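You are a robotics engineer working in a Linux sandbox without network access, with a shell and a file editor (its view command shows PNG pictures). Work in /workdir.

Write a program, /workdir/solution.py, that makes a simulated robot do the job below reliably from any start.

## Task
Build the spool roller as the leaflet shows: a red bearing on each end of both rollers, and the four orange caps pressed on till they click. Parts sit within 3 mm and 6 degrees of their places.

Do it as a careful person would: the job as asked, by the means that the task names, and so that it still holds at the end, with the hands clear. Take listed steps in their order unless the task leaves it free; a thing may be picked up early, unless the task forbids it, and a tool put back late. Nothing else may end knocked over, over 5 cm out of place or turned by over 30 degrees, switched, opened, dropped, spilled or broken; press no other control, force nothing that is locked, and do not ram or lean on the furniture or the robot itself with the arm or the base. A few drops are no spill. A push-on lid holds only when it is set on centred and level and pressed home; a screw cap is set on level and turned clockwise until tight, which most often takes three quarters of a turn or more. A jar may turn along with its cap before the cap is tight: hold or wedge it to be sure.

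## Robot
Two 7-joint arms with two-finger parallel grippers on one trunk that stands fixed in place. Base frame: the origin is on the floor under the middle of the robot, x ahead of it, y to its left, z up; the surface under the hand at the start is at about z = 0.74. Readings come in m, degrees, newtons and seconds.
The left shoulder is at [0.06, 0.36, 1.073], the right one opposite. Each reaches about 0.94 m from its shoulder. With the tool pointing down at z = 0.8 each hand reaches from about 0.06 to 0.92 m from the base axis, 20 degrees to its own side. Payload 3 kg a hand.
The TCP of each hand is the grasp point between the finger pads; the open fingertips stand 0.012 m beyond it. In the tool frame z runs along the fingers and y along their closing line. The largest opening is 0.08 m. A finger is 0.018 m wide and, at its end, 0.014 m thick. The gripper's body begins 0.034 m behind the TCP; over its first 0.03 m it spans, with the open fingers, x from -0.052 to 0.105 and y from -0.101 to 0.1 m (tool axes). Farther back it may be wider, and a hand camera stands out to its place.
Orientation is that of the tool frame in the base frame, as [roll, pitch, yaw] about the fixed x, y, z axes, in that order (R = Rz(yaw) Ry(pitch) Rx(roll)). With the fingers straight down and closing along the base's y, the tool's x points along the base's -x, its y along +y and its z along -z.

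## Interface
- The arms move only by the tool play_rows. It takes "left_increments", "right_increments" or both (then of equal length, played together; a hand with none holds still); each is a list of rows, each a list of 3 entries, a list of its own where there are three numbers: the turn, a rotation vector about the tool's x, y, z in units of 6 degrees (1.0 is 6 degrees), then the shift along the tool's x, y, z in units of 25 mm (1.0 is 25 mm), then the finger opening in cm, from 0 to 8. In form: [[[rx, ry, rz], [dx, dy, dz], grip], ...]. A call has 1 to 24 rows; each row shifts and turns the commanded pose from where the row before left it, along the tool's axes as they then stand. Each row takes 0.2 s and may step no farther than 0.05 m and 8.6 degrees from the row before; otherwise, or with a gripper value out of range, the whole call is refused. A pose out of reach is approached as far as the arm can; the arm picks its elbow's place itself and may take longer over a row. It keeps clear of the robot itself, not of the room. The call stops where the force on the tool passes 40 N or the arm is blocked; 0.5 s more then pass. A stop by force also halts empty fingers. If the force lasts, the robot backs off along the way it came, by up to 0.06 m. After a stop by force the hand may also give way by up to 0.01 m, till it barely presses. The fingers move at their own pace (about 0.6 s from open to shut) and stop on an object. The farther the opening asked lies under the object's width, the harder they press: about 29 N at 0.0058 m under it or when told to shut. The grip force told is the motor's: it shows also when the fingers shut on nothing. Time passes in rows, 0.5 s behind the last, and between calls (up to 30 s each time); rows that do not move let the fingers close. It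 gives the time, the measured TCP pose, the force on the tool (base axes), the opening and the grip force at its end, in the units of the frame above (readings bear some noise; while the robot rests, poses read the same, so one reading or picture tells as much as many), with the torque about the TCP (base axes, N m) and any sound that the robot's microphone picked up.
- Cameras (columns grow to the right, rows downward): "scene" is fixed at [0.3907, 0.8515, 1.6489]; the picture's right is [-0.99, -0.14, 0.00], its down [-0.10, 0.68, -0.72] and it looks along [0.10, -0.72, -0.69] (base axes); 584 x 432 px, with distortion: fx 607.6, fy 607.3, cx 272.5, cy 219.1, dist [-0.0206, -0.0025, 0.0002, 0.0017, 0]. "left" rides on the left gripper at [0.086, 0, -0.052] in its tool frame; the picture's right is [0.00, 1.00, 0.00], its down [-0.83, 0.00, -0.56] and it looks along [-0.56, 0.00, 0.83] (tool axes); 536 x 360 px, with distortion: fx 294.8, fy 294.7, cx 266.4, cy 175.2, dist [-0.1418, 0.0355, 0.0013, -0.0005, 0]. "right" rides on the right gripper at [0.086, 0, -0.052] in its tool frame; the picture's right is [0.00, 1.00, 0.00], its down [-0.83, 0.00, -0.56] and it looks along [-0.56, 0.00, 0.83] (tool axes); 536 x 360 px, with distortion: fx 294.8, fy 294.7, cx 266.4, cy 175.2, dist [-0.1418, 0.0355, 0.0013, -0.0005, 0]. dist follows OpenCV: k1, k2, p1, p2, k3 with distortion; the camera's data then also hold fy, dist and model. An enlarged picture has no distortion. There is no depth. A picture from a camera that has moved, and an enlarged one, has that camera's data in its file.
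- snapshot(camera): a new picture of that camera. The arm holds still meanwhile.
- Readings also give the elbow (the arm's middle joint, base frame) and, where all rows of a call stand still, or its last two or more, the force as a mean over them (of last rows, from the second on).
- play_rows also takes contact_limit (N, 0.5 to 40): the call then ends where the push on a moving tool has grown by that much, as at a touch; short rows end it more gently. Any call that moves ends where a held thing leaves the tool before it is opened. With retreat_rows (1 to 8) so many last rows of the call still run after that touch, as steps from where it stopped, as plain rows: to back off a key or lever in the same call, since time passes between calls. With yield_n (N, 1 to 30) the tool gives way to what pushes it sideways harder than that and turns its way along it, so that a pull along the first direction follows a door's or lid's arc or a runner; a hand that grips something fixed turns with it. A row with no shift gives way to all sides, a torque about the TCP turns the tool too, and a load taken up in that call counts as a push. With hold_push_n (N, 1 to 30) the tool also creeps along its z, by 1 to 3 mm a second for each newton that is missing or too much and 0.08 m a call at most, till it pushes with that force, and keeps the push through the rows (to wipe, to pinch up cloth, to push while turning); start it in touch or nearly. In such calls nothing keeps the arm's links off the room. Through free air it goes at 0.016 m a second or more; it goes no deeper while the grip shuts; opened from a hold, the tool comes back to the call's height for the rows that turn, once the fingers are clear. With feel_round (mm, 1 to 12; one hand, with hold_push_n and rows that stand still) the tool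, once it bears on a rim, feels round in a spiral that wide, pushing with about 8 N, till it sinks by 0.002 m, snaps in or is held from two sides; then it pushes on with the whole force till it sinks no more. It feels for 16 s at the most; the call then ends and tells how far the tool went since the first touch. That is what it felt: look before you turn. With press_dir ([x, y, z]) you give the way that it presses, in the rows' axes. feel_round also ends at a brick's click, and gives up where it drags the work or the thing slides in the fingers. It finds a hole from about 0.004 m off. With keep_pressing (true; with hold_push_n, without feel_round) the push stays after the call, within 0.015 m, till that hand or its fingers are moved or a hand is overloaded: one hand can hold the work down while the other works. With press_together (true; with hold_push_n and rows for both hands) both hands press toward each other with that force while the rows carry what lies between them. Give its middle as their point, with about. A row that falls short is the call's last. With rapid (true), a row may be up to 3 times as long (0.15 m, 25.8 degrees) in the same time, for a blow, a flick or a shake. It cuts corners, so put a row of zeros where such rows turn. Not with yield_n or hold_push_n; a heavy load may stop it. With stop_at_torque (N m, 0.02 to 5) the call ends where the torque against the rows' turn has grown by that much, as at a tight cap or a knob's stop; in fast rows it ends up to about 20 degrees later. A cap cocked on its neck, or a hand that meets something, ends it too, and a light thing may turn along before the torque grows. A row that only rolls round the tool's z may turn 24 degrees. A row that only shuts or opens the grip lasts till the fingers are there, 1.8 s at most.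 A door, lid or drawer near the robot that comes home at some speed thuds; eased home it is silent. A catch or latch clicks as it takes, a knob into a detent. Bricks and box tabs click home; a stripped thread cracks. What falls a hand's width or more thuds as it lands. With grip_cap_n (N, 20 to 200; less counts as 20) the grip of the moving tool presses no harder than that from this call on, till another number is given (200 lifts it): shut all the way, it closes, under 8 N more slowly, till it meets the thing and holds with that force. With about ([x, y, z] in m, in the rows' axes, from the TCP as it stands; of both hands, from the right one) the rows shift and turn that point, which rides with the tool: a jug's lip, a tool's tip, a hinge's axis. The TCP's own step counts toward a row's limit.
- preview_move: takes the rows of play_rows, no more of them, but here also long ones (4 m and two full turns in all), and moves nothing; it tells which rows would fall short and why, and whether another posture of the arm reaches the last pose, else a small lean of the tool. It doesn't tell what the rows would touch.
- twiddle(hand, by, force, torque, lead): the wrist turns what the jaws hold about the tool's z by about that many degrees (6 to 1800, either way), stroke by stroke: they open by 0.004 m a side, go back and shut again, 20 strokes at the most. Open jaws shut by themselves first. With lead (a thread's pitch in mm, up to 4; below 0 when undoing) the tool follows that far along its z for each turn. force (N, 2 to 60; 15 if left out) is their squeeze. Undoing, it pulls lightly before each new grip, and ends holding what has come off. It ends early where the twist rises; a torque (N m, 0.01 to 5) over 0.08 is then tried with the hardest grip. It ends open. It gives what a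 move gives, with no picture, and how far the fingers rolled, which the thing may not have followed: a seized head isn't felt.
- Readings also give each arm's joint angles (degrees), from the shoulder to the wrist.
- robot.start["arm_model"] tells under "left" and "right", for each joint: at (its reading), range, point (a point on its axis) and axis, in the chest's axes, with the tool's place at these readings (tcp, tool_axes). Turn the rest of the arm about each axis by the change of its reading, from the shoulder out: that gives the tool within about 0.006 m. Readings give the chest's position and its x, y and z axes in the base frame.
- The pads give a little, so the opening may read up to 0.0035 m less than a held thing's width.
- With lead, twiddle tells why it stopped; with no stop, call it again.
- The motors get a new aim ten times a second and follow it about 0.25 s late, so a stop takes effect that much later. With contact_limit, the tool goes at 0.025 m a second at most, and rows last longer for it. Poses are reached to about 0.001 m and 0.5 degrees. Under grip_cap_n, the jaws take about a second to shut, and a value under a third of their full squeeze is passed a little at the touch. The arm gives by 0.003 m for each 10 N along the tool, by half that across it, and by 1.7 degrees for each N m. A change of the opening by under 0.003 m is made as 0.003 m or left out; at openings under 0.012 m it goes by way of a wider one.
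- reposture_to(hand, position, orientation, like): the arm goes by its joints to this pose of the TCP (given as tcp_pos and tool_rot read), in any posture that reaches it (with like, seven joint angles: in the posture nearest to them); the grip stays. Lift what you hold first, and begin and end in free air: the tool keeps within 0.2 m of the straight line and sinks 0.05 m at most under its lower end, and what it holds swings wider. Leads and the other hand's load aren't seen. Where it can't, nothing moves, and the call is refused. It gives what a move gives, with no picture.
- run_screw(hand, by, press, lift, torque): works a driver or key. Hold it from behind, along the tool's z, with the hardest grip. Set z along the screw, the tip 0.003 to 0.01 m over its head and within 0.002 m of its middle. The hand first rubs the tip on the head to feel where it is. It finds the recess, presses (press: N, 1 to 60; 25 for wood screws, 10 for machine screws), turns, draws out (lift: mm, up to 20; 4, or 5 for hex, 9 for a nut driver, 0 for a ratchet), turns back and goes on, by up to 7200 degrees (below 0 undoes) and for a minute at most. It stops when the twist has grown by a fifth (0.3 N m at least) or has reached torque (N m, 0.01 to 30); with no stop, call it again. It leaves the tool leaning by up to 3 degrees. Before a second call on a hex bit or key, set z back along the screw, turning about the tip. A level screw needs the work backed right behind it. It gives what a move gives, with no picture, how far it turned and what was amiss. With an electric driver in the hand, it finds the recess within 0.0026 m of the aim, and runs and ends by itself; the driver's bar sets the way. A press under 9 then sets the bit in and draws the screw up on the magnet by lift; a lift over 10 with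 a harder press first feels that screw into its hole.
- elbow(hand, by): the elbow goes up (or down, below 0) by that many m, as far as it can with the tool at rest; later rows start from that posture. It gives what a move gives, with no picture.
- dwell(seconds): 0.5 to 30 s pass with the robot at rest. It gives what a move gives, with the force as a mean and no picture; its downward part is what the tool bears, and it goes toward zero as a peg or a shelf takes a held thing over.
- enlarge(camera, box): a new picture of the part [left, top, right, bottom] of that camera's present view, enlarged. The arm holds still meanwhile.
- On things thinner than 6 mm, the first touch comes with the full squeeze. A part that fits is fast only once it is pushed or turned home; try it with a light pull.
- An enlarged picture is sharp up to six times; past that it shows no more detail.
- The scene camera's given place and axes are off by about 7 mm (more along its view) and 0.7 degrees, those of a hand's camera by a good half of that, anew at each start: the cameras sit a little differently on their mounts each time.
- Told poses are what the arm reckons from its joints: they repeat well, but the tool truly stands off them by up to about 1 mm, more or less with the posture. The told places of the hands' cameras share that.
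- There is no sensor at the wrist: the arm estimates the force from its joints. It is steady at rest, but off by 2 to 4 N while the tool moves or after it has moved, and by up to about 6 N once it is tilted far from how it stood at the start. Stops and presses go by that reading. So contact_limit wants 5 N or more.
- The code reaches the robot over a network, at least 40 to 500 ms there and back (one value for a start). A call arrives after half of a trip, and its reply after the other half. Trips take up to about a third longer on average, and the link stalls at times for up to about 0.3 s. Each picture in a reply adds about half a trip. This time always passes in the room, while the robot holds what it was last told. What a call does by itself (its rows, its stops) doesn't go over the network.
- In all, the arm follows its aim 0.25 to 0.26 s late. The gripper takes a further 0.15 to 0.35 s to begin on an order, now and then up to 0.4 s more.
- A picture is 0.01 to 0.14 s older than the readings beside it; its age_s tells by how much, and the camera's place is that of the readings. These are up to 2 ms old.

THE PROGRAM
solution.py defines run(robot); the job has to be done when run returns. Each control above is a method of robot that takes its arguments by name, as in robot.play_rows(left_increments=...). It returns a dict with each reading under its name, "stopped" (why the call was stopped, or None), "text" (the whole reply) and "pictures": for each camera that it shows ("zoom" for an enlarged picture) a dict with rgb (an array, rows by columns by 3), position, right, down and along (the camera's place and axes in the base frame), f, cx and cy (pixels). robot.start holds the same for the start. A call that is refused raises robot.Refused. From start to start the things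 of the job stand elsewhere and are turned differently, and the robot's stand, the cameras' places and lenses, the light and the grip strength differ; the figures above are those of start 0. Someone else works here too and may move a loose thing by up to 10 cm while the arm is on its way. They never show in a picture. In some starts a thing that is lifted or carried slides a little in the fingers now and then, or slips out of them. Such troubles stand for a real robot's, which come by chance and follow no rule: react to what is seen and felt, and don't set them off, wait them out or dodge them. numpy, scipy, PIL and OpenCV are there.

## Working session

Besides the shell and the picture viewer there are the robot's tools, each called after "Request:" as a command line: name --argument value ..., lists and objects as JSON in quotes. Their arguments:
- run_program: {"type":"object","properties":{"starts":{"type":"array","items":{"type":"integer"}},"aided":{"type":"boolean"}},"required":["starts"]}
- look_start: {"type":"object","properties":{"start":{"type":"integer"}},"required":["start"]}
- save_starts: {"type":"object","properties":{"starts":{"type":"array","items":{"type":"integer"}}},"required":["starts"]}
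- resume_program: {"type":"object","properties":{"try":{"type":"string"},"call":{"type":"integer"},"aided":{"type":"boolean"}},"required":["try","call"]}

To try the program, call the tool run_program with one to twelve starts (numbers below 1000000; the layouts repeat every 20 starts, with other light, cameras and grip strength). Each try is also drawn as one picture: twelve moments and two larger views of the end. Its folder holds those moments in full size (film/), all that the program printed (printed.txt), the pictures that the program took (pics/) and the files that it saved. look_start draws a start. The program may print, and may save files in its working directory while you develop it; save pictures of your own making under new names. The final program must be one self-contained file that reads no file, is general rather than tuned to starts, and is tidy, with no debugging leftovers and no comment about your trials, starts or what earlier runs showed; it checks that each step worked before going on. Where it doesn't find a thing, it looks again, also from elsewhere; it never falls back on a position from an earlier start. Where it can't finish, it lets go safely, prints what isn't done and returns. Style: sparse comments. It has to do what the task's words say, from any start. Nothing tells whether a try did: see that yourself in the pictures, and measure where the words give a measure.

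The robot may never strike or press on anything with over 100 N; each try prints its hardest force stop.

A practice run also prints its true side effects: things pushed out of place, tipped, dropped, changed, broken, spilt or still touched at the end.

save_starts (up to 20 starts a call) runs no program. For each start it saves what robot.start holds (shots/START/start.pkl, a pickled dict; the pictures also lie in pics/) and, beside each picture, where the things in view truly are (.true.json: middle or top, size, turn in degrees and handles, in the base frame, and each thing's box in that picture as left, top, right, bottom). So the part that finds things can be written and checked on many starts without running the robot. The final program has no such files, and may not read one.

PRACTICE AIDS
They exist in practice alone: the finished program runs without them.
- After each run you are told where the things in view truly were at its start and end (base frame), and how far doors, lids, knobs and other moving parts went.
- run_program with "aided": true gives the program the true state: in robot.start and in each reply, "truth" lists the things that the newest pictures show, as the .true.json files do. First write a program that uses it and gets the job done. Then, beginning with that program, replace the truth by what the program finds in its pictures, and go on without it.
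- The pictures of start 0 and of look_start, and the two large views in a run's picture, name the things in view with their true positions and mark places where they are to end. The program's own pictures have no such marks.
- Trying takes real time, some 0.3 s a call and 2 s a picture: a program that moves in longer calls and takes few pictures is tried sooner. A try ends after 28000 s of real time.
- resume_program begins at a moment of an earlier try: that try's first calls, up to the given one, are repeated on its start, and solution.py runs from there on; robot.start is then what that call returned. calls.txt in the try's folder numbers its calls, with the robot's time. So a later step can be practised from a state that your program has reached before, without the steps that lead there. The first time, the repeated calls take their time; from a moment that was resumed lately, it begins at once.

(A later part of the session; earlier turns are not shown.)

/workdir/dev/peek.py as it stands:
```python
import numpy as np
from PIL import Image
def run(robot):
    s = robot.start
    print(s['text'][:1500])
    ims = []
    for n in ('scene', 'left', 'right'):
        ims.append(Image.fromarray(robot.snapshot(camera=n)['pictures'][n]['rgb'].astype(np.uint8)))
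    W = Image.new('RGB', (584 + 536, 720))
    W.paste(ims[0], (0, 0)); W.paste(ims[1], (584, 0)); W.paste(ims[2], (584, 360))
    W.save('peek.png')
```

Request:
run_program --starts '[1012,1013,1014,1015,1016,1017,1018,1019,1023,1026,1027,1021]'

```text
start 1012: the program ran to its end; ended at 474 s after 297 calls; force stops 1, the hardest at 40 N; side effects: none; picture: runs/046_start1012/film.png
truly, at the start (base frame, m): white roller middle [0.66, 0.125, 0.771], turned -179.0 degrees; white roller middle [0.66, -0.285, 0.771], turned -179.0 degrees; red ball bearing middle [0.585, 0.07, 0.765], turned 179.0 degrees; red ball bearing middle [0.585, 0.15, 0.765], turned 179.0 degrees; red ball bearing middle [0.585, -0.23, 0.765], turned 179.0 degrees; red ball bearing middle [0.585, -0.31, 0.765], turned 179.0 degrees; orange bearing cap middle [0.513, 0.035, 0.758], turned -92.0 degrees; orange bearing cap middle [0.618, 0.243, 0.758], turned 90.0 degrees; orange bearing cap middle [0.51, -0.23, 0.764], turned -90.0 degrees; orange bearing cap middle [0.463, -0.335, 0.758], turned 0.0 degrees; black roller frame middle [0.58, -0.08, 0.769], turned -90.0 degrees; spool roller kit board middle [0.58, -0.08, 0.753], turned -90.0 degrees; blue cloth middle [0.764, 0.365, 0.763], its own corners [[0.687, 0.389, 0.741], [0.694, 0.276, 0.747], [0.841, 0.399, 0.741], [0.748, 0.427, 0.758]], 21% lying open; leaflet middle [0.883, -0.064, 0.873], turned -93.0 degrees
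truly, at the end (base frame, m): white roller middle [0.538, -0.079, 0.78], turned 0.0 degrees; white roller middle [0.622, -0.079, 0.78], turned 180.0 degrees; red ball bearing middle [0.622, -0.031, 0.78], turned -125.0 degrees; red ball bearing middle [0.538, -0.031, 0.78], turned -73.0 degrees; orange bearing cap middle [0.538, -0.13, 0.787], turned 90.0 degrees; orange bearing cap middle [0.538, -0.031, 0.787], turned 90.0 degrees; orange bearing cap middle [0.622, -0.13, 0.787], turned -90.0 degrees; orange bearing cap middle [0.622, -0.031, 0.787], turned -90.0 degrees; black roller frame middle [0.58, -0.08, 0.769], turned -90.0 degrees; spool roller kit board middle [0.58, -0.08, 0.753], turned -90.0 degrees; blue cloth middle [0.764, 0.365, 0.763], its own corners [[0.687, 0.389, 0.741], [0.694, 0.276, 0.747], [0.841, 0.399, 0.741], [0.748, 0.427, 0.758]], 21% lying open; leaflet middle [0.883, -0.064, 0.873], turned -93.0 degrees
The spool roller is built.

start 1013: the program ran to its end; ended at 638 s after 395 calls; force stops 0; side effects: none; picture: runs/046_start1013/film.png
truly, at the start (base frame, m): white roller middle [0.61, 0.275, 0.771], turned -179.0 degrees; white roller middle [0.61, -0.135, 0.771], turned -179.0 degrees; red ball bearing middle [0.535, 0.22, 0.765], turned 179.0 degrees; red ball bearing middle [0.535, 0.3, 0.765], turned 179.0 degrees; red ball bearing middle [0.535, -0.08, 0.765], turned 179.0 degrees; red ball bearing middle [0.535, -0.16, 0.765], turned 179.0 degrees; orange bearing cap middle [0.489, 0.198, 0.758], turned 143.0 degrees; orange bearing cap middle [0.397, 0.373, 0.755], turned -179.0 degrees; orange bearing cap middle [0.476, -0.09, 0.758], turned 109.0 degrees; orange bearing cap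 middle [0.446, -0.188, 0.758], turned -161.0 degrees; black roller frame middle [0.53, 0.07, 0.769], turned -90.0 degrees; spool roller kit board middle [0.53, 0.07, 0.753], turned -90.0 degrees; blue cloth middle [0.714, 0.515, 0.763], its own corners [[0.637, 0.539, 0.741], [0.644, 0.426, 0.747], [0.791, 0.549, 0.741], [0.698, 0.577, 0.758]], 21% lying open; leaflet middle [0.832, 0.055, 0.873], turned -89.0 degrees
truly, at the end (base frame, m): white roller middle [0.488, 0.069, 0.78], turned 1.0 degrees; white roller middle [0.572, 0.071, 0.78], turned 0.0 degrees; red ball bearing middle [0.488, 0.119, 0.78], turned -2.0 degrees; red ball bearing middle [0.572, 0.119, 0.78], turned 1.0 degrees; red ball bearing middle [0.488, 0.021, 0.78], turned 166.0 degrees; red ball bearing middle [0.572, 0.021, 0.78], turned 174.0 degrees; orange bearing cap middle [0.572, 0.021, 0.787], turned 90.0 degrees; orange bearing cap middle [0.488, 0.02, 0.787], turned 90.0 degrees; orange bearing cap middle [0.488, 0.119, 0.787], turned -90.0 degrees; orange bearing cap middle [0.572, 0.119, 0.787], turned -90.0 degrees; black roller frame middle [0.53, 0.07, 0.769], turned -90.0 degrees; spool roller kit board middle [0.53, 0.07, 0.753], turned -90.0 degrees; blue cloth middle [0.714, 0.515, 0.763], its own corners [[0.637, 0.539, 0.741], [0.644, 0.426, 0.747], [0.791, 0.549, 0.741], [0.698, 0.577, 0.758]], 21% lying open; leaflet middle [0.832, 0.055, 0.873], turned -89.0 degrees
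Starting a step over: the cap has turned in the fingers.
The spool roller is built.

start 1014: the program ran to its end; ended at 774 s after 399 calls; force stops 0; side effects: none; picture: runs/046_start1014/film.png
truly, at the start (base frame, m): white roller middle [0.56, 0.125, 0.771], turned -180.0 degrees; white roller middle [0.56, -0.285, 0.771], turned -179.0 degrees; red ball bearing middle [0.485, 0.07, 0.765], turned 179.0 degrees; red ball bearing middle [0.485, 0.15, 0.765], turned 179.0 degrees; red ball bearing middle [0.485, -0.23, 0.765], turned 179.0 degrees; red ball bearing middle [0.485, -0.31, 0.765], turned 179.0 degrees; orange bearing cap middle [0.347, -0.03, 0.756], turned -180.0 degrees; orange bearing cap middle [0.344, 0.148, 0.755], turned 169.0 degrees; orange bearing cap middle [0.38, -0.238, 0.758], turned -151.0 degrees; orange bearing cap middle [0.48, -0.355, 0.758], turned 151.0 degrees; blue cloth middle [0.664, 0.365, 0.763], its own corners [[0.587, 0.389, 0.741], [0.594, 0.276, 0.747], [0.741, 0.399, 0.741], [0.648, 0.427, 0.758]], 21% lying open; leaflet middle [0.768, -0.042, 0.873], turned -84.0 degrees; black roller frame middle [0.48, -0.08, 0.769], turned -90.0 degrees; spool roller kit board middle [0.48, -0.08, 0.753], turned -90.0 degrees
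truly, at the end (base frame, m): white roller middle [0.438, -0.081, 0.78], turned -180.0 degrees; white roller middle [0.521, -0.081, 0.78], turned 0.0 degrees; red ball bearing middle [0.437, -0.031, 0.78], turned 176.0 degrees; red ball bearing middle [0.522, -0.129, 0.78], turned 170.0 degrees; red ball bearing middle [0.438, -0.129, 0.78], turned 4.0 degrees; orange bearing cap middle [0.438, -0.129, 0.787], turned 90.0 degrees; orange bearing cap middle [0.522, -0.129, 0.787], turned 90.0 degrees; orange bearing cap middle [0.522, -0.031, 0.787], turned -90.0 degrees; orange bearing cap middle [0.438, -0.031, 0.787], turned -90.0 degrees; leaflet middle [0.768, -0.042, 0.873], turned -84.0 degrees; blue cloth middle [0.664, 0.365, 0.763], its own corners [[0.587, 0.389, 0.741], [0.594, 0.276, 0.747], [0.741, 0.399, 0.741], [0.648, 0.427, 0.758]], 21% lying open; black roller frame middle [0.48, -0.08, 0.769], turned -90.0 degrees; spool roller kit board middle [0.48, -0.08, 0.753], turned -90.0 degrees
Starting a step over: a bearing slipped out of the left hand.
The spool roller is built.

start 1015: the program ran to its end; ended at 515 s after 321 calls; force stops 0; side effects: none; picture: runs/046_start1015/film.png
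truly, at the start (base frame, m): white roller middle [0.51, 0.175, 0.771], turned -177.0 degrees; white roller middle [0.51, -0.235, 0.771], turned -177.0 degrees; red ball bearing middle [0.435, 0.12, 0.765], turned -180.0 degrees; red ball bearing middle [0.435, 0.2, 0.765], turned -180.0 degrees; red ball bearing middle [0.435, -0.18, 0.765], turned -180.0 degrees; red ball bearing middle [0.435, -0.26, 0.765], turned -180.0 degrees; orange bearing cap middle [0.379, 0.102, 0.758], turned 84.0 degrees; orange bearing cap middle [0.351, 0.234, 0.758], turned -60.0 degrees; orange bearing cap middle [0.316, -0.182, 0.758], turned 180.0 degrees; orange bearing cap middle [0.367, -0.242, 0.758], turned 95.0 degrees; blue cloth middle [0.614, 0.415, 0.763], its own corners [[0.537, 0.438, 0.741], [0.544, 0.326, 0.747], [0.691, 0.449, 0.741], [0.598, 0.476, 0.758]], 21% lying open; leaflet middle [0.7, 0.041, 0.873], turned -82.0 degrees; black roller frame middle [0.43, -0.03, 0.769], turned -90.0 degrees; spool roller kit board middle [0.43, -0.03, 0.753], turned -90.0 degrees
truly, at the end (base frame, m): white roller middle [0.388, -0.032, 0.78], turned 180.0 degrees; white roller middle [0.471, -0.03, 0.78], turned 180.0 degrees; red ball bearing middle [0.388, 0.019, 0.78], turned 1.0 degrees; red ball bearing middle [0.472, 0.019, 0.78], turned -177.0 degrees; red ball bearing middle [0.471, -0.08, 0.78], turned -177.0 degrees; red ball bearing middle [0.388, -0.08, 0.78], turned 3.0 degrees; orange bearing cap middle [0.387, -0.08, 0.787], turned 90.0 degrees; orange bearing cap middle [0.471, -0.08, 0.787], turned 90.0 degrees; orange bearing cap middle [0.387, 0.019, 0.787], turned -90.0 degrees; orange bearing cap middle [0.471, 0.019, 0.787], turned -90.0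 degrees; blue cloth middle [0.614, 0.415, 0.763], its own corners [[0.537, 0.438, 0.741], [0.544, 0.326, 0.747], [0.691, 0.449, 0.741], [0.598, 0.476, 0.758]], 21% lying open; leaflet middle [0.7, 0.041, 0.873], turned -82.0 degrees; black roller frame middle [0.429, -0.031, 0.769], turned -90.0 degrees; spool roller kit board middle [0.43, -0.03, 0.753], turned -90.0 degrees
Starting a step over: a cap is no longer where it was.
The spool roller is built.

start 1016: the program ran to its end; ended at 447 s after 283 calls; force stops 0; side effects: none; picture: runs/046_start1016/film.png
truly, at the start (base frame, m): white roller middle [0.61, 0.125, 0.771], turned -179.0 degrees; white roller middle [0.61, -0.285, 0.771], turned -179.0 degrees; red ball bearing middle [0.535, 0.07, 0.765], turned 179.0 degrees; red ball bearing middle [0.535, 0.15, 0.765], turned 179.0 degrees; red ball bearing middle [0.535, -0.23, 0.765], turned 179.0 degrees; red ball bearing middle [0.535, -0.31, 0.765], turned 179.0 degrees; orange bearing cap middle [0.387, -0.03, 0.752], turned -168.0 degrees; orange bearing cap middle [0.431, 0.278, 0.746], turned 90.0 degrees; orange bearing cap middle [0.386, -0.232, 0.746], turned 16.0 degrees; orange bearing cap middle [0.417, -0.321, 0.758], turned 167.0 degrees; black roller frame middle [0.53, -0.08, 0.769], turned -90.0 degrees; spool roller kit board middle [0.53, -0.08, 0.753], turned -90.0 degrees; blue cloth middle [0.714, 0.365, 0.763], its own corners [[0.637, 0.389, 0.741], [0.644, 0.276, 0.747], [0.791, 0.399, 0.741], [0.698, 0.427, 0.758]], 21% lying open; leaflet middle [0.827, -0.192, 0.873], turned -105.0 degrees
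truly, at the end (base frame, m): white roller middle [0.488, -0.079, 0.78], turned 0.0 degrees; white roller middle [0.572, -0.078, 0.78], turned 0.0 degrees; red ball bearing middle [0.488, -0.03, 0.78], turned -1.0 degrees; red ball bearing middle [0.572, -0.03, 0.78], turned 1.0 degrees; red ball bearing middle [0.572, -0.128, 0.78], turned 178.0 degrees; red ball bearing middle [0.488, -0.128, 0.78], turned 178.0 degrees; orange bearing cap middle [0.488, -0.129, 0.787], turned 90.0 degrees; orange bearing cap middle [0.572, -0.129, 0.787], turned -90.0 degrees; orange bearing cap middle [0.572, -0.03, 0.787], turned -90.0 degrees; orange bearing cap middle [0.488, -0.03, 0.787], turned -90.0 degrees; black roller frame middle [0.53, -0.079, 0.769], turned -90.0 degrees; spool roller kit board middle [0.53, -0.08, 0.753], turned -90.0 degrees; blue cloth middle [0.714, 0.365, 0.763], its own corners [[0.637, 0.389, 0.741], [0.644, 0.276, 0.747], [0.791, 0.399, 0.741], [0.698, 0.427, 0.758]], 21% lying open; leaflet middle [0.827, -0.192, 0.873], turned -105.0 degrees
The spool roller is built.

start 1017: the program ran to its end; ended at 534 s after 316 calls; force stops 1, the hardest at 40 N; side effects: none; picture: runs/046_start1017/film.png
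truly, at the start (base frame, m): white roller middle [0.56, 0.175, 0.771], turned -177.0 degrees; white roller middle [0.56, -0.235, 0.771], turned -177.0 degrees; red ball bearing middle [0.485, 0.12, 0.765], turned -180.0 degrees; red ball bearing middle [0.485, 0.2, 0.765], turned -180.0 degrees; red ball bearing middle [0.485, -0.18, 0.765], turned -180.0 degrees; red ball bearing middle [0.485, -0.26, 0.765], turned -180.0 degrees; orange bearing cap middle [0.438, 0.146, 0.758], turned 36.0 degrees; orange bearing cap middle [0.401, 0.247, 0.758], turned -21.0 degrees; orange bearing cap middle [0.384, -0.193, 0.758], turned 6.0 degrees; orange bearing cap middle [0.441, -0.237, 0.758], turned 25.0 degrees; blue cloth middle [0.664, 0.415, 0.763], its own corners [[0.587, 0.439, 0.741], [0.594, 0.326, 0.747], [0.741, 0.449, 0.741], [0.648, 0.477, 0.758]], 21% lying open; black roller frame middle [0.48, -0.03, 0.769], turned -90.0 degrees; leaflet middle [0.743, -0.016, 0.873], turned -93.0 degrees; spool roller kit board middle [0.48, -0.03, 0.753], turned -90.0 degrees
truly, at the end (base frame, m): white roller middle [0.438, -0.029, 0.78], turned 0.0 degrees; white roller middle [0.522, -0.029, 0.78], turned 0.0 degrees; red ball bearing middle [0.438, 0.019, 0.78], turned -1.0 degrees; red ball bearing middle [0.522, 0.019, 0.78], turned -2.0 degrees; red ball bearing middle [0.522, -0.079, 0.78], turned -180.0 degrees; red ball bearing middle [0.438, -0.079, 0.78], turned 176.0 degrees; orange bearing cap middle [0.438, -0.08, 0.787], turned 90.0 degrees; orange bearing cap middle [0.522, -0.079, 0.787], turned 90.0 degrees; orange bearing cap middle [0.438, 0.019, 0.787], turned -90.0 degrees; orange bearing cap middle [0.522, 0.019, 0.787], turned -90.0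 degrees; blue cloth middle [0.664, 0.415, 0.763], its own corners [[0.587, 0.439, 0.741], [0.594, 0.326, 0.747], [0.741, 0.449, 0.741], [0.648, 0.477, 0.758]], 21% lying open; black roller frame middle [0.48, -0.03, 0.769], turned -90.0 degrees; leaflet middle [0.743, -0.016, 0.873], turned -93.0 degrees; spool roller kit board middle [0.48, -0.03, 0.753], turned -90.0 degrees
The spool roller is built.

start 1018: the program ran to its end; ended at 606 s after 333 calls; force stops 0; side effects: none; picture: runs/046_start1018/film.png
truly, at the start (base frame, m): white roller middle [0.56, 0.125, 0.771], turned -180.0 degrees; white roller middle [0.56, -0.285, 0.771], turned -180.0 degrees; red ball bearing middle [0.485, 0.07, 0.765], turned 179.0 degrees; red ball bearing middle [0.485, 0.15, 0.765], turned 179.0 degrees; red ball bearing middle [0.485, -0.23, 0.765], turned 179.0 degrees; red ball bearing middle [0.485, -0.31, 0.765], turned 179.0 degrees; orange bearing cap middle [0.51, 0.025, 0.758], turned -88.0 degrees; orange bearing cap middle [0.332, 0.174, 0.752], turned -159.0 degrees; orange bearing cap middle [0.41, -0.23, 0.764], turned -90.0 degrees; orange bearing cap middle [0.441, -0.349, 0.758], turned 67.0 degrees; blue cloth middle [0.664, 0.365, 0.763], its own corners [[0.587, 0.389, 0.741], [0.594, 0.276, 0.747], [0.741, 0.399, 0.741], [0.648, 0.427, 0.758]], 21% lying open; leaflet middle [0.736, -0.199, 0.873], turned -87.0 degrees; black roller frame middle [0.48, -0.08, 0.769], turned -90.0 degrees; spool roller kit board middle [0.48, -0.08, 0.753], turned -90.0 degrees
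truly, at the end (base frame, m): white roller middle [0.438, -0.079, 0.78], turned 0.0 degrees; white roller middle [0.522, -0.08, 0.78], turned 0.0 degrees; red ball bearing middle [0.438, -0.031, 0.78], turned -1.0 degrees; red ball bearing middle [0.438, -0.129, 0.78], turned 179.0 degrees; red ball bearing middle [0.522, -0.13, 0.78], turned 177.0 degrees; orange bearing cap middle [0.438, -0.13, 0.787], turned 90.0 degrees; orange bearing cap middle [0.438, -0.031, 0.787], turned -90.0 degrees; orange bearing cap middle [0.522, -0.13, 0.787], turned -90.0 degrees; orange bearing cap middle [0.522, -0.031, 0.787], turned -90.0 degrees; blue cloth middle [0.664, 0.365, 0.763], its own corners [[0.587, 0.389, 0.741], [0.594, 0.276, 0.747], [0.741, 0.399, 0.741], [0.648, 0.427, 0.758]], 21% lying open; leaflet middle [0.736, -0.199, 0.873], turned -87.0 degrees; black roller frame middle [0.48, -0.08, 0.769], turned -90.0 degrees; spool roller kit board middle [0.48, -0.08, 0.753], turned -90.0 degrees
Starting a step over: a cap is no longer where it was.
The spool roller is built.

start 1019: the program ran to its end; ended at 506 s after 332 calls; force stops 0; side effects: none; picture: runs/046_start1019/film.png
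truly, at the start (base frame, m): white roller middle [0.51, 0.225, 0.771], turned -179.0 degrees; white roller middle [0.51, -0.185, 0.771], turned -179.0 degrees; red ball bearing middle [0.435, 0.17, 0.765], turned 179.0 degrees; red ball bearing middle [0.435, 0.25, 0.765], turned 179.0 degrees; red ball bearing middle [0.435, -0.13, 0.765], turned 179.0 degrees; red ball bearing middle [0.435, -0.21, 0.765], turned 179.0 degrees; orange bearing cap middle [0.299, 0.111, 0.756], turned 155.0 degrees; orange bearing cap middle [0.402, 0.29, 0.758], turned -82.0 degrees; orange bearing cap middle [0.36, -0.13, 0.764], turned -90.0 degrees; orange bearing cap middle [0.34, -0.257, 0.758], turned -147.0 degrees; blue cloth middle [0.614, 0.465, 0.763], its own corners [[0.537, 0.489, 0.741], [0.544, 0.376, 0.747], [0.691, 0.499, 0.741], [0.598, 0.527, 0.758]], 21% lying open; leaflet middle [0.709, -0.071, 0.873], turned -86.0 degrees; black roller frame middle [0.43, 0.02, 0.769], turned -90.0 degrees; spool roller kit board middle [0.43, 0.02, 0.753], turned -90.0 degrees
truly, at the end (base frame, m): white roller middle [0.388, 0.021, 0.78], turned 0.0 degrees; white roller middle [0.471, 0.021, 0.78], turned 0.0 degrees; red ball bearing middle [0.388, 0.069, 0.78], turned 6.0 degrees; red ball bearing middle [0.471, -0.029, 0.78], turned 172.0 degrees; red ball bearing middle [0.388, -0.03, 0.78], turned 159.0 degrees; orange bearing cap middle [0.387, 0.069, 0.787], turned 90.0 degrees; orange bearing cap middle [0.388, -0.03, 0.787], turned 90.0 degrees; orange bearing cap middle [0.472, -0.029, 0.787], turned -90.0 degrees; orange bearing cap middle [0.471, 0.069, 0.787], turned -90.0 degrees; blue cloth middle [0.614, 0.465, 0.763], its own corners [[0.537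, 0.489, 0.741], [0.544, 0.376, 0.747], [0.691, 0.499, 0.741], [0.598, 0.527, 0.758]], 21% lying open; leaflet middle [0.709, -0.071, 0.873], turned -86.0 degrees; black roller frame middle [0.43, 0.02, 0.769], turned -90.0 degrees; spool roller kit board middle [0.43, 0.02, 0.753], turned -90.0 degrees
Starting a step over: a cap slipped out of the right hand.
The spool roller is built.

start 1023: the program ran to its end; ended at 505 s after 319 calls; force stops 0; side effects: none; picture: runs/046_start1023/film.png
truly, at the start (base frame, m): white roller middle [0.51, 0.125, 0.771], turned -177.0 degrees; white roller middle [0.51, -0.285, 0.771], turned -177.0 degrees; red ball bearing middle [0.435, 0.07, 0.765], turned -179.0 degrees; red ball bearing middle [0.435, 0.15, 0.765], turned -179.0 degrees; red ball bearing middle [0.435, -0.23, 0.765], turned -179.0 degrees; red ball bearing middle [0.435, -0.31, 0.765], turned -179.0 degrees; orange bearing cap middle [0.309, 0.083, 0.758], turned 171.0 degrees; orange bearing cap middle [0.435, 0.181, 0.758], turned 82.0 degrees; orange bearing cap middle [0.28, -0.239, 0.752], turned 142.0 degrees; orange bearing cap middle [0.324, -0.314, 0.758], turned 121.0 degrees; leaflet middle [0.722, 0.007, 0.873], turned -82.0 degrees; blue cloth middle [0.614, 0.365, 0.763], its own corners [[0.537, 0.388, 0.741], [0.544, 0.276, 0.747], [0.691, 0.399, 0.741], [0.598, 0.426, 0.758]], 21% lying open; black roller frame middle [0.43, -0.08, 0.769], turned -90.0 degrees; spool roller kit board middle [0.43, -0.08, 0.753], turned -90.0 degrees
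truly, at the end (base frame, m): white roller middle [0.388, -0.081, 0.78], turned -180.0 degrees; white roller middle [0.472, -0.079, 0.78], turned 1.0 degrees; red ball bearing middle [0.388, -0.13, 0.78], turned 70.0 degrees; orange bearing cap middle [0.472, -0.129, 0.787], turned 90.0 degrees; orange bearing cap middle [0.388, -0.13, 0.787], turned 90.0 degrees; orange bearing cap middle [0.388, -0.031, 0.787], turned -90.0 degrees; orange bearing cap middle [0.472, -0.031, 0.787], turned -90.0 degrees; leaflet middle [0.722, 0.007, 0.873], turned -82.0 degrees; blue cloth middle [0.614, 0.365, 0.763], its own corners [[0.537, 0.388, 0.741], [0.544, 0.276, 0.747], [0.691, 0.399, 0.741], [0.598, 0.426, 0.758]], 21% lying open; black roller frame middle [0.43, -0.08, 0.769], turned -90.0 degrees; spool roller kit board middle [0.43, -0.08, 0.753], turned -90.0 degrees
The spool roller is built.

start 1026: the program ran to its end; ended at 684 s after 456 calls; force stops 0; side effects: none; picture: runs/046_start1026/film.png
truly, at the start (base frame, m): white roller middle [0.66, 0.175, 0.771], turned -179.0 degrees; white roller middle [0.66, -0.235, 0.771], turned -179.0 degrees; red ball bearing middle [0.585, 0.12, 0.765], turned 179.0 degrees; red ball bearing middle [0.585, 0.2, 0.765], turned 179.0 degrees; red ball bearing middle [0.585, -0.18, 0.765], turned 179.0 degrees; red ball bearing middle [0.585, -0.26, 0.765], turned 179.0 degrees; orange bearing cap middle [0.462, 0.074, 0.758], turned 129.0 degrees; orange bearing cap middle [0.445, 0.263, 0.755], turned 180.0 degrees; orange bearing cap middle [0.5, -0.195, 0.758], turned 176.0 degrees; orange bearing cap middle [0.623, -0.276, 0.758], turned 177.0 degrees; leaflet middle [0.88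, -0.067, 0.873], turned -93.0 degrees; black roller frame middle [0.58, -0.03, 0.769], turned -90.0 degrees; spool roller kit board middle [0.58, -0.03, 0.753], turned -90.0 degrees; blue cloth middle [0.764, 0.415, 0.763], its own corners [[0.687, 0.438, 0.741], [0.694, 0.326, 0.747], [0.841, 0.449, 0.741], [0.748, 0.476, 0.758]], 21% lying open
truly, at the end (base frame, m): white roller middle [0.538, -0.029, 0.78], turned 0.0 degrees; white roller middle [0.622, -0.029, 0.78], turned 0.0 degrees; red ball bearing middle [0.622, 0.019, 0.78], turned -2.0 degrees; red ball bearing middle [0.538, 0.019, 0.78], turned -1.0 degrees; red ball bearing middle [0.622, -0.079, 0.78], turned 164.0 degrees; red ball bearing middle [0.538, -0.079, 0.78], turned 179.0 degrees; orange bearing cap middle [0.622, -0.079, 0.787], turned 91.0 degrees; orange bearing cap middle [0.538, -0.079, 0.787], turned 90.0 degrees; orange bearing cap middle [0.538, 0.02, 0.787], turned -90.0 degrees; orange bearing cap middle [0.622, 0.02, 0.787], turned -90.0 degrees; leaflet middle [0.88, -0.067, 0.873], turned -93.0 degrees; black roller frame middle [0.58, -0.03, 0.769], turned -90.0 degrees; spool roller kit board middle [0.58, -0.03, 0.753], turned -90.0 degrees; blue cloth middle [0.764, 0.415, 0.763], its own corners [[0.687, 0.438, 0.741], [0.694, 0.326, 0.747], [0.841, 0.449, 0.741], [0.748, 0.476, 0.758]], 21% lying open
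Starting a step over: a cap is no longer where it was.
Starting a step over: a cap slipped out of the left hand.
Starting a step over: the hands met before the cap was reached.
The spool roller is built.

start 1027: the program ran to its end; ended at 598 s after 323 calls; force stops 1, the hardest at 40 N; side effects: none; picture: runs/046_start1027/film.png
truly, at the start (base frame, m): white roller middle [0.56, 0.075, 0.771], turned -179.0 degrees; white roller middle [0.56, -0.335, 0.771], turned -179.0 degrees; red ball bearing middle [0.485, 0.02, 0.765], turned 179.0 degrees; red ball bearing middle [0.485, 0.1, 0.765], turned 179.0 degrees; red ball bearing middle [0.485, -0.28, 0.765], turned 179.0 degrees; red ball bearing middle [0.485, -0.36, 0.765], turned 179.0 degrees; orange bearing cap middle [0.387, 0.019, 0.758], turned -164.0 degrees; orange bearing cap middle [0.318, 0.188, 0.746], turned 174.0 degrees; orange bearing cap middle [0.422, -0.294, 0.758], turned -52.0 degrees; orange bearing cap middle [0.441, -0.393, 0.758], turned 107.0 degrees; blue cloth middle [0.664, 0.315, 0.763], its own corners [[0.587, 0.338, 0.741], [0.594, 0.226, 0.747], [0.741, 0.349, 0.741], [0.648, 0.376, 0.758]], 21% lying open; leaflet middle [0.766, -0.181, 0.873], turned -80.0 degrees; black roller frame middle [0.48, -0.13, 0.769], turned -90.0 degrees; spool roller kit board middle [0.48, -0.13, 0.753], turned -90.0 degrees
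truly, at the end (base frame, m): white roller middle [0.438, -0.129, 0.78], turned 180.0 degrees; white roller middle [0.522, -0.13, 0.78], turned 180.0 degrees; red ball bearing middle [0.438, -0.081, 0.78], turned 168.0 degrees; red ball bearing middle [0.522, -0.18, 0.78], turned -6.0 degrees; red ball bearing middle [0.438, -0.179, 0.78], turned -3.0 degrees; orange bearing cap middle [0.522, -0.18, 0.787], turned 90.0 degrees; orange bearing cap middle [0.438, -0.18, 0.787], turned 90.0 degrees; orange bearing cap middle [0.438, -0.081, 0.787], turned -90.0 degrees; orange bearing cap middle [0.522, -0.081, 0.787], turned -90.0 degrees; blue cloth middle [0.664, 0.315, 0.763], its own corners [[0.587, 0.338, 0.741], [0.594, 0.226, 0.747], [0.741, 0.349, 0.741], [0.648, 0.376, 0.758]], 21% lying open; leaflet middle [0.766, -0.181, 0.873], turned -80.0 degrees; black roller frame middle [0.48, -0.13, 0.769], turned -90.0 degrees; spool roller kit board middle [0.48, -0.13, 0.753], turned -90.0 degrees
Starting a step over: a cap slipped out of the right hand.
The spool roller is built.

start 1021: the program ran to its end; ended at 750 s after 386 calls; force stops 1, the hardest at 40 N; side effects: none; picture: runs/046_start1021/film.png
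truly, at the start (base frame, m): white roller middle [0.51, 0.075, 0.771], turned -178.0 degrees; white roller middle [0.51, -0.335, 0.771], turned -178.0 degrees; red ball bearing middle [0.435, 0.02, 0.765], turned 180.0 degrees; red ball bearing middle [0.435, 0.1, 0.765], turned 180.0 degrees; red ball bearing middle [0.435, -0.28, 0.765], turned 180.0 degrees; red ball bearing middle [0.435, -0.36, 0.765], turned 180.0 degrees; orange bearing cap middle [0.296, -0.131, 0.753], turned 179.0 degrees; orange bearing cap middle [0.417, 0.176, 0.758], turned 96.0 degrees; orange bearing cap middle [0.334, -0.289, 0.758], turned -88.0 degrees; orange bearing cap middle [0.31, -0.349, 0.758], turned 170.0 degrees; leaflet middle [0.716, -0.126, 0.873], turned -95.0 degrees; black roller frame middle [0.43, -0.13, 0.769], turned -90.0 degrees; spool roller kit board middle [0.43, -0.13, 0.753], turned -90.0 degrees; blue cloth middle [0.614, 0.315, 0.763], its own corners [[0.537, 0.339, 0.741], [0.544, 0.226, 0.747], [0.691, 0.349, 0.741], [0.598, 0.377, 0.758]], 21% lying open
truly, at the end (base frame, m): white roller middle [0.388, -0.131, 0.78], turned 1.0 degrees; white roller middle [0.472, -0.129, 0.78], turned 1.0 degrees; red ball bearing middle [0.472, -0.179, 0.78], turned 172.0 degrees; red ball bearing middle [0.388, -0.179, 0.78], turned 163.0 degrees; orange bearing cap middle [0.388, -0.081, 0.787], turned -90.0 degrees; orange bearing cap middle [0.388, -0.18, 0.787], turned 90.0 degrees; orange bearing cap middle [0.472, -0.179, 0.787], turned 91.0 degrees; orange bearing cap middle [0.472, -0.08, 0.787], turned -90.0 degrees; leaflet middle [0.716, -0.126, 0.873], turned -95.0 degrees; black roller frame middle [0.43, -0.13, 0.769], turned -90.0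 degrees; spool roller kit board middle [0.43, -0.13, 0.753], turned -90.0 degrees; blue cloth middle [0.614, 0.315, 0.763], its own corners [[0.537, 0.339, 0.741], [0.544, 0.226, 0.747], [0.691, 0.349, 0.741], [0.598, 0.377, 0.758]], 21% lying open
Starting a step over: a bearing slipped out of the left hand.
The spool roller is built.
```

```bash
cd /workdir; grep -H -B2 "passed its\|blocked" runs/046_*/log.txt | sed 's/  */ /g; s/runs.046_start//; s/(the readings.* f \[/f [/' | cut -c1-190; echo; grep -H -B4 "hands met\|has turned" runs/046_*/log.txt | sed 's/  */ /g; s/runs.046_start//' | cut -c1-190; echo; grep -h "take clear" runs/046_*/log.txt | sort -k3 -n | head -5;  grep -h "goal clear" runs/046_*/log.txt | sort -k3 -n | head -5; grep -h "parked" runs/046_*/log.txt | awk '{gsub(/[][]/," "); y=$4<0?-$4:$4; print y}' | sort -n | head -5; grep -c "reposture from" runs/046_*/log.txt | cut -d: -f2 | tr '\n' ' '; grep -c "refused" runs/046_*/log.txt | cut -d: -f2| tr '\n' ' '; grep -c "=== filled bearing" runs/046_*/log.txt | cut -d: -f2| tr '\n' ' '
```

```text
1012/log.txt-right heard None stop stopped in row 2 (right hand): it sank and bears again, or is held from two sides; the commanded pose is now the measured one f [0.6, 1.1, 2.6] t 438.9
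1012/log.txt-right felt 1.72 [ 1.1 0.57 -1.73 0.3 -0.26 -0.38]
1012/log.txt:right heard snap stop stopped in row 9 (right hand): the force on the tool passed its limit at 40 N f [-0.4, -0.3, 2.4] t 445.4
--
1017/log.txt-right recheck [-1.04 0.06 0.09 0.94 -0.04 0.1 ] 0.99 0.95
1017/log.txt- truth 
1017/log.txt:right heard None stop stopped in row 3 (right hand): the force on the tool passed its limit at 40 N f [-0.7, 0.7, -0.8] t 395.2
--
1021/log.txt-right heard None stop stopped in row 2 (right hand): it sank and bears again, or is held from two sides; the commanded pose is now the measured one f [0.4, 1.8, 1.8] t 595.2
1021/log.txt-right felt 1.96 [ 1.03 -0.25 -1.97 -0.33 -0.68 -0.09]
1021/log.txt:right heard snap stop stopped in row 7 (right hand): the force on the tool passed its limit at 40 N f [0.4, 1.4, 4.2] t 602.1
--
1027/log.txt-right heard None stop stopped in row 2 (right hand): it sank and bears again, or is held from two sides; the commanded pose is now the measured one f [1.1, -0.4, 2.1] t 557.5
1027/log.txt-right felt 1.54 [ 0.51 1.58 -1.54 0.65 0.05 -0.39]
1027/log.txt:right heard snap stop stopped in row 7 (right hand): the force on the tool passed its limit at 40 N f [0.7, 0.1, 2.0] t 564.4

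1013/log.txt-pass at -70.0 190 [24.6, 13.5, -3.2, 143.5, 87.1, 41.8, -146.4]
1013/log.txt-left go error [ 0.86 -2.58 1.33 0.23 -0. -0.27] [162.2, -45.7, -115.6, 133.7, 28.0, -3.5, -89.7] [1.0, -1.3, -2.9]
1013/log.txt-right in hand [-2.11 -0.64 6.38 -0.42 31.32 0.19] 0.99
1013/log.txt-take clearance -23.73 lean 76.42 44.9
1013/log.txt:TROUBLE <run_path>.Trouble: the cap has turned in the fingers
--
1026/log.txt-right grip cap w 47.5 for 48
1026/log.txt-pass at -70.0 190 [-35.2, 23.5, 40.7, 140.0, 59.7, 35.1, -141.3]
1026/log.txt-right in hand [ 0.48 0.5 -0.67 0.68 -0.03 0.53] 0.96
1026/log.txt-take clearance 13.54 lean 44.97 44.8
1026/log.txt:TROUBLE <run_path>.Trouble: the hands met before the cap was reached

take clearance -23.73 lean 76.42 44.9
take clearance -12.71 lean 59.86 45.3
take clearance -4.46 lean 57.36 45.2
take clearance 12.56 lean 47.53 60.2
take clearance 13.35 lean 45.22 45.0
goal clearance 22.68 lean 0.75
goal clearance 23.06 lean 0.12
goal clearance 23.09 lean 0.0
goal clearance 23.24 lean 0.83
goal clearance 23.69 lean 0.33
97.8
270.9
292.1
299.9
303.
2 3 4 3 1 3 3 2 4 4 5 2 0 0 0 0 0 0 0 0 0 1 0 0 4 4 4 4 4 4 4 4 4 4 4 4 
```

```bash
cd /workdir && grep -B6 -A8 "passed its" runs/046_start1017/log.txt | sed 's/  */ /g' | cut -c1-190; echo; grep -B8 -A12 "hands met" runs/046_start1026/log.txt | sed 's/  */ /g' | cut -c1-190; echo; grep -B6 -A8 "refused" runs/046_start1026/log.txt | sed 's/  */ /g' | cut -c1-190; grep " 39[0-9]\." runs/046_start1017/calls.txt
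```

```text
right press 2.48 [-2.9, -1.9, 5.6] snap
right offset cap [-0.23 0.36 -0.31 -1.2 -0.63 -0.61] 0.98
=== filled cap 1 -1
plan right cap [ -95.76 -163.48 6.3 ] cost 1.5 1.0 lean 0 twist -69
right recheck [-1.04 0.06 0.09 0.94 -0.04 0.1 ] 0.99 0.95
 truth 
right heard None stop stopped in row 3 (right hand): the force on the tool passed its limit at 40 N (the readings are from after the stop); the commanded pose is now the me f [-0.7, 0.7, -0.
right at grasp [-0.64 -0.02 0.04 -0. 0.1 -0.08]
right grip cap w 47.7 for 48
pass at -41.19 190 [63.3, 19.3, -55.7, 149.9, 86.7, 59.7, -155.3]
left go error [-1.11 -2.95 0.88 0.17 -0.1 0.07] [57.5, 30.3, -3.0, 113.2, 96.8, 25.5, -123.0] [-0.1, 0.6, -0.8]
right in hand [ 0.68 -0.33 -1.29 0.5 -0.21 0.26] 0.92
take clearance 14.73 lean 44.89 44.8
left grip cap w 47.4 for 48
right parked [ -19.9 -406. 1385.9]

plan right cap [ -79.68 -165.59 6.3 ] cost 2.0 1.0 lean 0 twist 102
right recheck [ 0.01 0.14 0.17 1.39 -0.62 -0.16] 1.0 0.93
 truth 
right at grasp [-0.04 -0.01 0.21 0. 0.2 -0.17]
right grip cap w 47.5 for 48
pass at -70.0 190 [-35.2, 23.5, 40.7, 140.0, 59.7, 35.1, -141.3]
right in hand [ 0.48 0.5 -0.67 0.68 -0.03 0.53] 0.96
take clearance 13.54 lean 44.97 44.8
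TROUBLE <run_path>.Trouble: the hands met before the cap was reached
left parked [ -77. 622.9 1210. ]
right lay down [ -85. -196.4 6.8] lean 0.71
right reposture from [-180.41 -529.62 268.99] [-24.7, -23.4, -5.6, 150.7, -3.0, 52.6, -73.1]
 to [24.8, -38.3, -53.3, 148.9, -34.7, 61.1, -48.1]
right parked [ -55. -486. 1351.9]
left go error [ 2.54 -2.52 -1.64 -0.09 -0.2 -0.06] [158.3, -62.7, -108.6, 102.5, -67.1, 72.4, -17.9] [-1.8, 0.7, -0.4]
left parked [ -74. 622. 1214.9]
 ? cap [-118.84 105.22 10. ] 1333 0.9 [-117.14 111.46 6.34]
 ? cap [-131.42 298.92 10. ] 1124 0.92 [-139.9 289.23 1.14]
left sees cap [-118.68 105.24 6.3 ] tilt 0.0 
left sees cap [-135.66 293.72 2.83] tilt 21.0 
left parked [ -71.1 635.9 1189.1]

237 391.1 s play_rows
238 391.3 s enlarge
239 393.1 s play_rows
240 395.2 s play_rows
241 397.1 s play_rows
242 398.7 s play_rows
243 399.1 s preview_move
```

```bash
cd /workdir && grep -B5 -A8 "refused" runs/046_start1023/log.txt | sed 's/  */ /g' | cut -c1-190; grep -n "reposture" runs/046_start1026/calls.txt; cp dev/peek.py solution.py; grep -n "reposture from\|TROUBLE" runs/046_start1026/log.txt | cut -c1-80
```

```text
right recheck [0.22 0.69 1.13 0.01 0.87 0.18] 0.97 0.98
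 truth 
right at grasp [ 0.25 0.05 -0.4 0.06 0.19 0.1 ]
right grip cap w 47.7 for 48
right reposture from [-125.75 -218.65 74.85] [135.3, 64.8, -85.4, 173.8, 91.6, 64.9, -162.5]
reposture refused
 to [135.3, 64.8, -85.4, 173.8, 91.6, 64.9, -162.5]
right parked [ -87.1 -97.8 1201. ]
right lay down [ -85. -256.4 6.8] lean 29.81
 ? cap [ -85.73 -251.84 10. ] 1019 0.86 [ -86.03 -258.68 6.4 ]
right sees cap [ -86.09 -252.28 6.3 ] tilt 0.0 
plan right cap [ -86.09 -252.28 6.3 ] cost 1.0 1.0 lean 0 twist 16
right recheck [-0.33 0.1 0.38 1.19 -0.43 -0.02] 0.98 0.8
 truth 
171:171 232.7 s reposture_to
238:238 329.2 s reposture_to
288:288 409.6 s reposture_to
427:427 626.7 s reposture_to
454:454 677.1 s reposture_to
116:TROUBLE <run_path>.Trouble: a cap is no longer where it was
117:right reposture from [-180.91 -530.22  267.59] [-41.9, -23.5, 11.4, 150.8, 5
154:TROUBLE <run_path>.Trouble: a cap slipped out of the left hand
155:left reposture from [-179.75  589.75  268.87] [17.5, -33.3, -46.7, 149.5, -2
173:TROUBLE <run_path>.Trouble: the hands met before the cap was reached
176:right reposture from [-180.41 -529.62  268.99] [-24.7, -23.4, -5.6, 150.7, -
248:left reposture from [-179.45  589.85  269.47] [-148.5, 44.2, 121.5, 147.9, -
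271:left reposture from [-178.85  591.05  269.07] [25.5, -38.4, -54.0, 148.5, -3
```

Request:
resume_program --try "046_start1017" --call 240

```text
start 1017: the program ran to its end; ended at 396 s after 3 calls; force stops 1, the hardest at 40 N; side effects: none; picture: runs/047_start1017/film.png
truly, at the start (base frame, m): white roller middle [0.56, 0.175, 0.771], turned -177.0 degrees; white roller middle [0.56, -0.235, 0.771], turned -177.0 degrees; red ball bearing middle [0.485, 0.12, 0.765], turned -180.0 degrees; red ball bearing middle [0.485, 0.2, 0.765], turned -180.0 degrees; red ball bearing middle [0.485, -0.18, 0.765], turned -180.0 degrees; red ball bearing middle [0.485, -0.26, 0.765], turned -180.0 degrees; orange bearing cap middle [0.438, 0.146, 0.758], turned 36.0 degrees; orange bearing cap middle [0.401, 0.247, 0.758], turned -21.0 degrees; orange bearing cap middle [0.384, -0.193, 0.758], turned 6.0 degrees; orange bearing cap middle [0.441, -0.237, 0.758], turned 25.0 degrees; blue cloth middle [0.664, 0.415, 0.763], its own corners [[0.587, 0.439, 0.741], [0.594, 0.326, 0.747], [0.741, 0.449, 0.741], [0.648, 0.477, 0.758]], 21% lying open; black roller frame middle [0.48, -0.03, 0.769], turned -90.0 degrees; leaflet middle [0.743, -0.016, 0.873], turned -93.0 degrees; spool roller kit board middle [0.48, -0.03, 0.753], turned -90.0 degrees
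truly, at the end (base frame, m): white roller middle [0.438, -0.029, 0.78], turned 0.0 degrees; red ball bearing middle [0.438, 0.02, 0.78], turned -2.0 degrees; red ball bearing middle [0.438, -0.079, 0.78], turned 177.0 degrees; orange bearing cap middle [0.438, 0.146, 0.758], turned 37.0 degrees; orange bearing cap middle [0.384, -0.193, 0.758], turned 6.0 degrees; black roller frame middle [0.48, -0.03, 0.769], turned -90.0 degrees; spool roller kit board middle [0.48, -0.03, 0.753], turned -90.0 degrees; blue cloth middle [0.664, 0.415, 0.763], its own corners [[0.587, 0.439, 0.741], [0.594, 0.326, 0.747], [0.741, 0.449, 0.741], [0.648, 0.477, 0.758]], 21% lying open; leaflet middle [0.743, -0.016, 0.873], turned -93.0 degrees
time: 395.2
left_tcp_pos: [0.401, 0.5589, 1.02]
left_tool_rot: [-179.9, 0.0, 134.7]
left_ft_force: [0.2, -0.2, -0.5]
left_moment: [0.1, -0.17, -0.08]
left_grip_width: 0.0617
left_grip_force: 0.1
left_joint angles: [23.0, -36.4, -51.6, 148.8, -32.4, 60.2, -50.1]
left_elbow: [-0.0493, 0.477, 1.3581]
right_tcp_pos: [0.3762, -0.1949, 0.7655]
right_tool_rot: [180.0, -0.1, -173.7]
right_ft_force: [-0.7, 0.7, -0.8]
right_moment: [-0.25, 0.0, 0.1]
right_grip_width: 0.0595
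right_grip_force: 0.1
right_joint angles: [79.5, 24.2, -37.0, 154.3, 67.8, 15.5, -28.4]
right_elbow: [0.1429, -0.1831, 1.334]
right joints allow a turn about the tool's z of: [150.0, -280.0]
chest position: [-0.0001, 0.0001, 1.0731]
chest axes: [[1.0, 0.0, -0.0001], [0.0, 1.0, 0.0], [0.0001, 0.0, 1.0]]
stops so far: 1, the hardest at 40 N
stopped in row 3 (right hand): the force on the tool passed its limit at 40 N (the readings are from after the stop); the commanded pose is now the measured one
```

View /workdir/runs/047_start1017/peek.png

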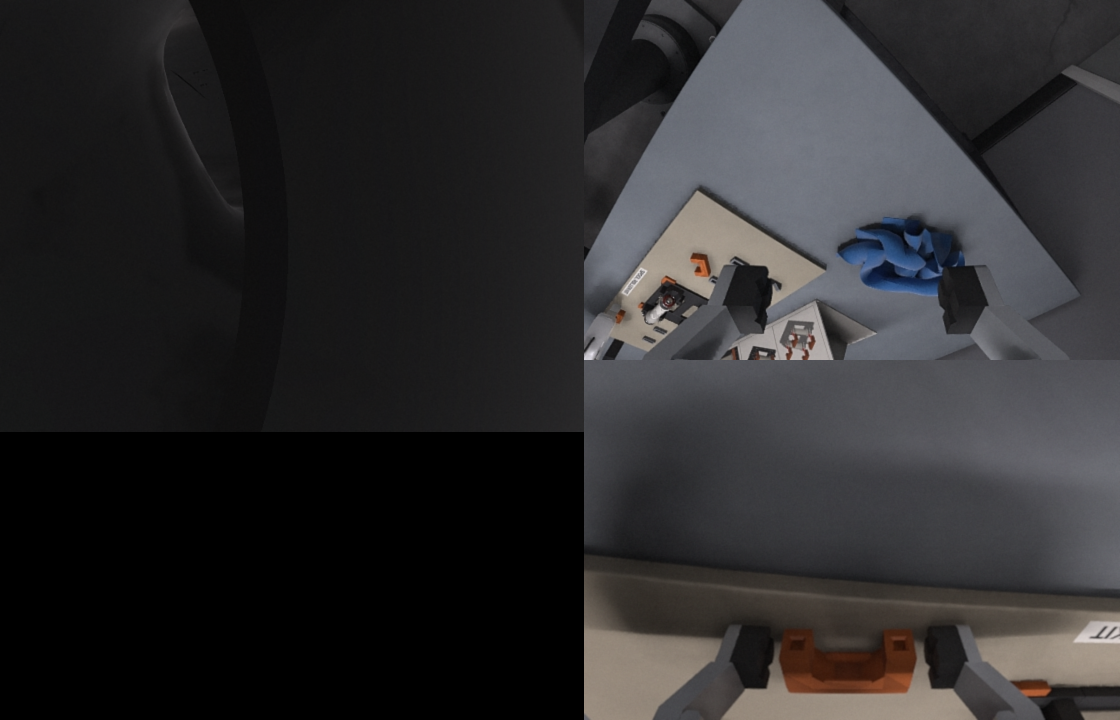

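```bash
cd /workdir && sed -n 272,290p runs/046_start1026/calls.txt | tr '\n' ';'
```

```text
272 374.6 s preview_move;273 378.8 s play_rows;274 378.8 s preview_move;275 384.1 s play_rows;276 384.2 s enlarge;277 385.7 s play_rows;278 386.9 s play_rows;279 388.9 s play_rows;280 390.7 s play_rows;281 395.6 s play_rows;282 396.6 s preview_move;283 399.4 s play_rows;284 401.8 s play_rows;285 402.7 s play_rows;286 404.1 s play_rows;287 407.4 s play_rows;288 409.6 s reposture_to;289 413.9 s play_rows;290 415.1 s play_rows;
```

Request:
resume_program --try "046_start1026" --call 278

```text
start 1026: the program ran to its end; ended at 387 s after 3 calls; force stops 0; side effects: roller cap2 is still touched; picture: runs/048_start1026/film.png
truly, at the start (base frame, m): white roller middle [0.66, 0.175, 0.771], turned -179.0 degrees; white roller middle [0.66, -0.235, 0.771], turned -179.0 degrees; red ball bearing middle [0.585, 0.12, 0.765], turned 179.0 degrees; red ball bearing middle [0.585, 0.2, 0.765], turned 179.0 degrees; red ball bearing middle [0.585, -0.18, 0.765], turned 179.0 degrees; red ball bearing middle [0.585, -0.26, 0.765], turned 179.0 degrees; orange bearing cap middle [0.462, 0.074, 0.758], turned 129.0 degrees; orange bearing cap middle [0.445, 0.263, 0.755], turned 180.0 degrees; orange bearing cap middle [0.5, -0.195, 0.758], turned 176.0 degrees; orange bearing cap middle [0.623, -0.276, 0.758], turned 177.0 degrees; leaflet middle [0.88, -0.067, 0.873], turned -93.0 degrees; black roller frame middle [0.58, -0.03, 0.769], turned -90.0 degrees; spool roller kit board middle [0.58, -0.03, 0.753], turned -90.0 degrees; blue cloth middle [0.764, 0.415, 0.763], its own corners [[0.687, 0.438, 0.741], [0.694, 0.326, 0.747], [0.841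, 0.449, 0.741], [0.748, 0.476, 0.758]], 21% lying open
truly, at the end (base frame, m): white roller middle [0.538, -0.028, 0.78], turned 0.0 degrees; white roller middle [0.622, -0.029, 0.78], turned 0.0 degrees; red ball bearing middle [0.622, -0.078, 0.78], turned 171.0 degrees; red ball bearing middle [0.538, -0.078, 0.78], turned 179.0 degrees; orange bearing cap middle [0.461, 0.075, 0.758], turned 131.0 degrees; orange bearing cap middle [0.444, 0.263, 0.755], turned 180.0 degrees; orange bearing cap middle [0.51, -0.216, 0.831], turned -90.0 degrees; orange bearing cap middle [0.622, 0.02, 0.787], turned -90.0 degrees; black roller frame middle [0.58, -0.029, 0.769], turned -90.0 degrees; spool roller kit board middle [0.58, -0.03, 0.753], turned -90.0 degrees; leaflet middle [0.88, -0.067, 0.873], turned -93.0 degrees
time: 386.9
left_tcp_pos: [0.5094, -0.2037, 0.8402]
left_tool_rot: [179.9, 45.1, 89.2]
left_ft_force: [-1.3, 1.3, -2.2]
left_moment: [-0.25, -0.19, 0.25]
left_grip_width: 0.059
left_grip_force: 0.1
left_joint angles: [163.6, -99.0, -101.7, 99.1, -93.4, 35.3, -10.5]
left_elbow: [0.3802, 0.3699, 1.0068]
left hand out of reach, approached as far as the arm can: row 2 (row 2: joint 1, 2 at its end (1 is at the shoulder); short by 0.003 m and 0.0 degrees)
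right_tcp_pos: [0.51, -0.2285, 0.8282]
right_tool_rot: [-179.9, 44.8, -89.7]
right_ft_force: [0.7, 1.2, -1.6]
right_moment: [-0.04, 0.23, -0.08]
right_grip_width: 0.0476
right_grip_force: 35.0
right_joint angles: [-35.2, 23.4, 40.7, 140.0, 59.7, 35.1, -141.3]
right_elbow: [0.2409, -0.4218, 1.338]
left joints allow a turn about the tool's z of: [190.0, -120.0]
chest position: [-0.0003, 0.0001, 1.073]
chest axes: [[1.0, -0.0001, 0.0], [0.0001, 1.0, -0.0001], [0.0, 0.0001, 1.0]]
```

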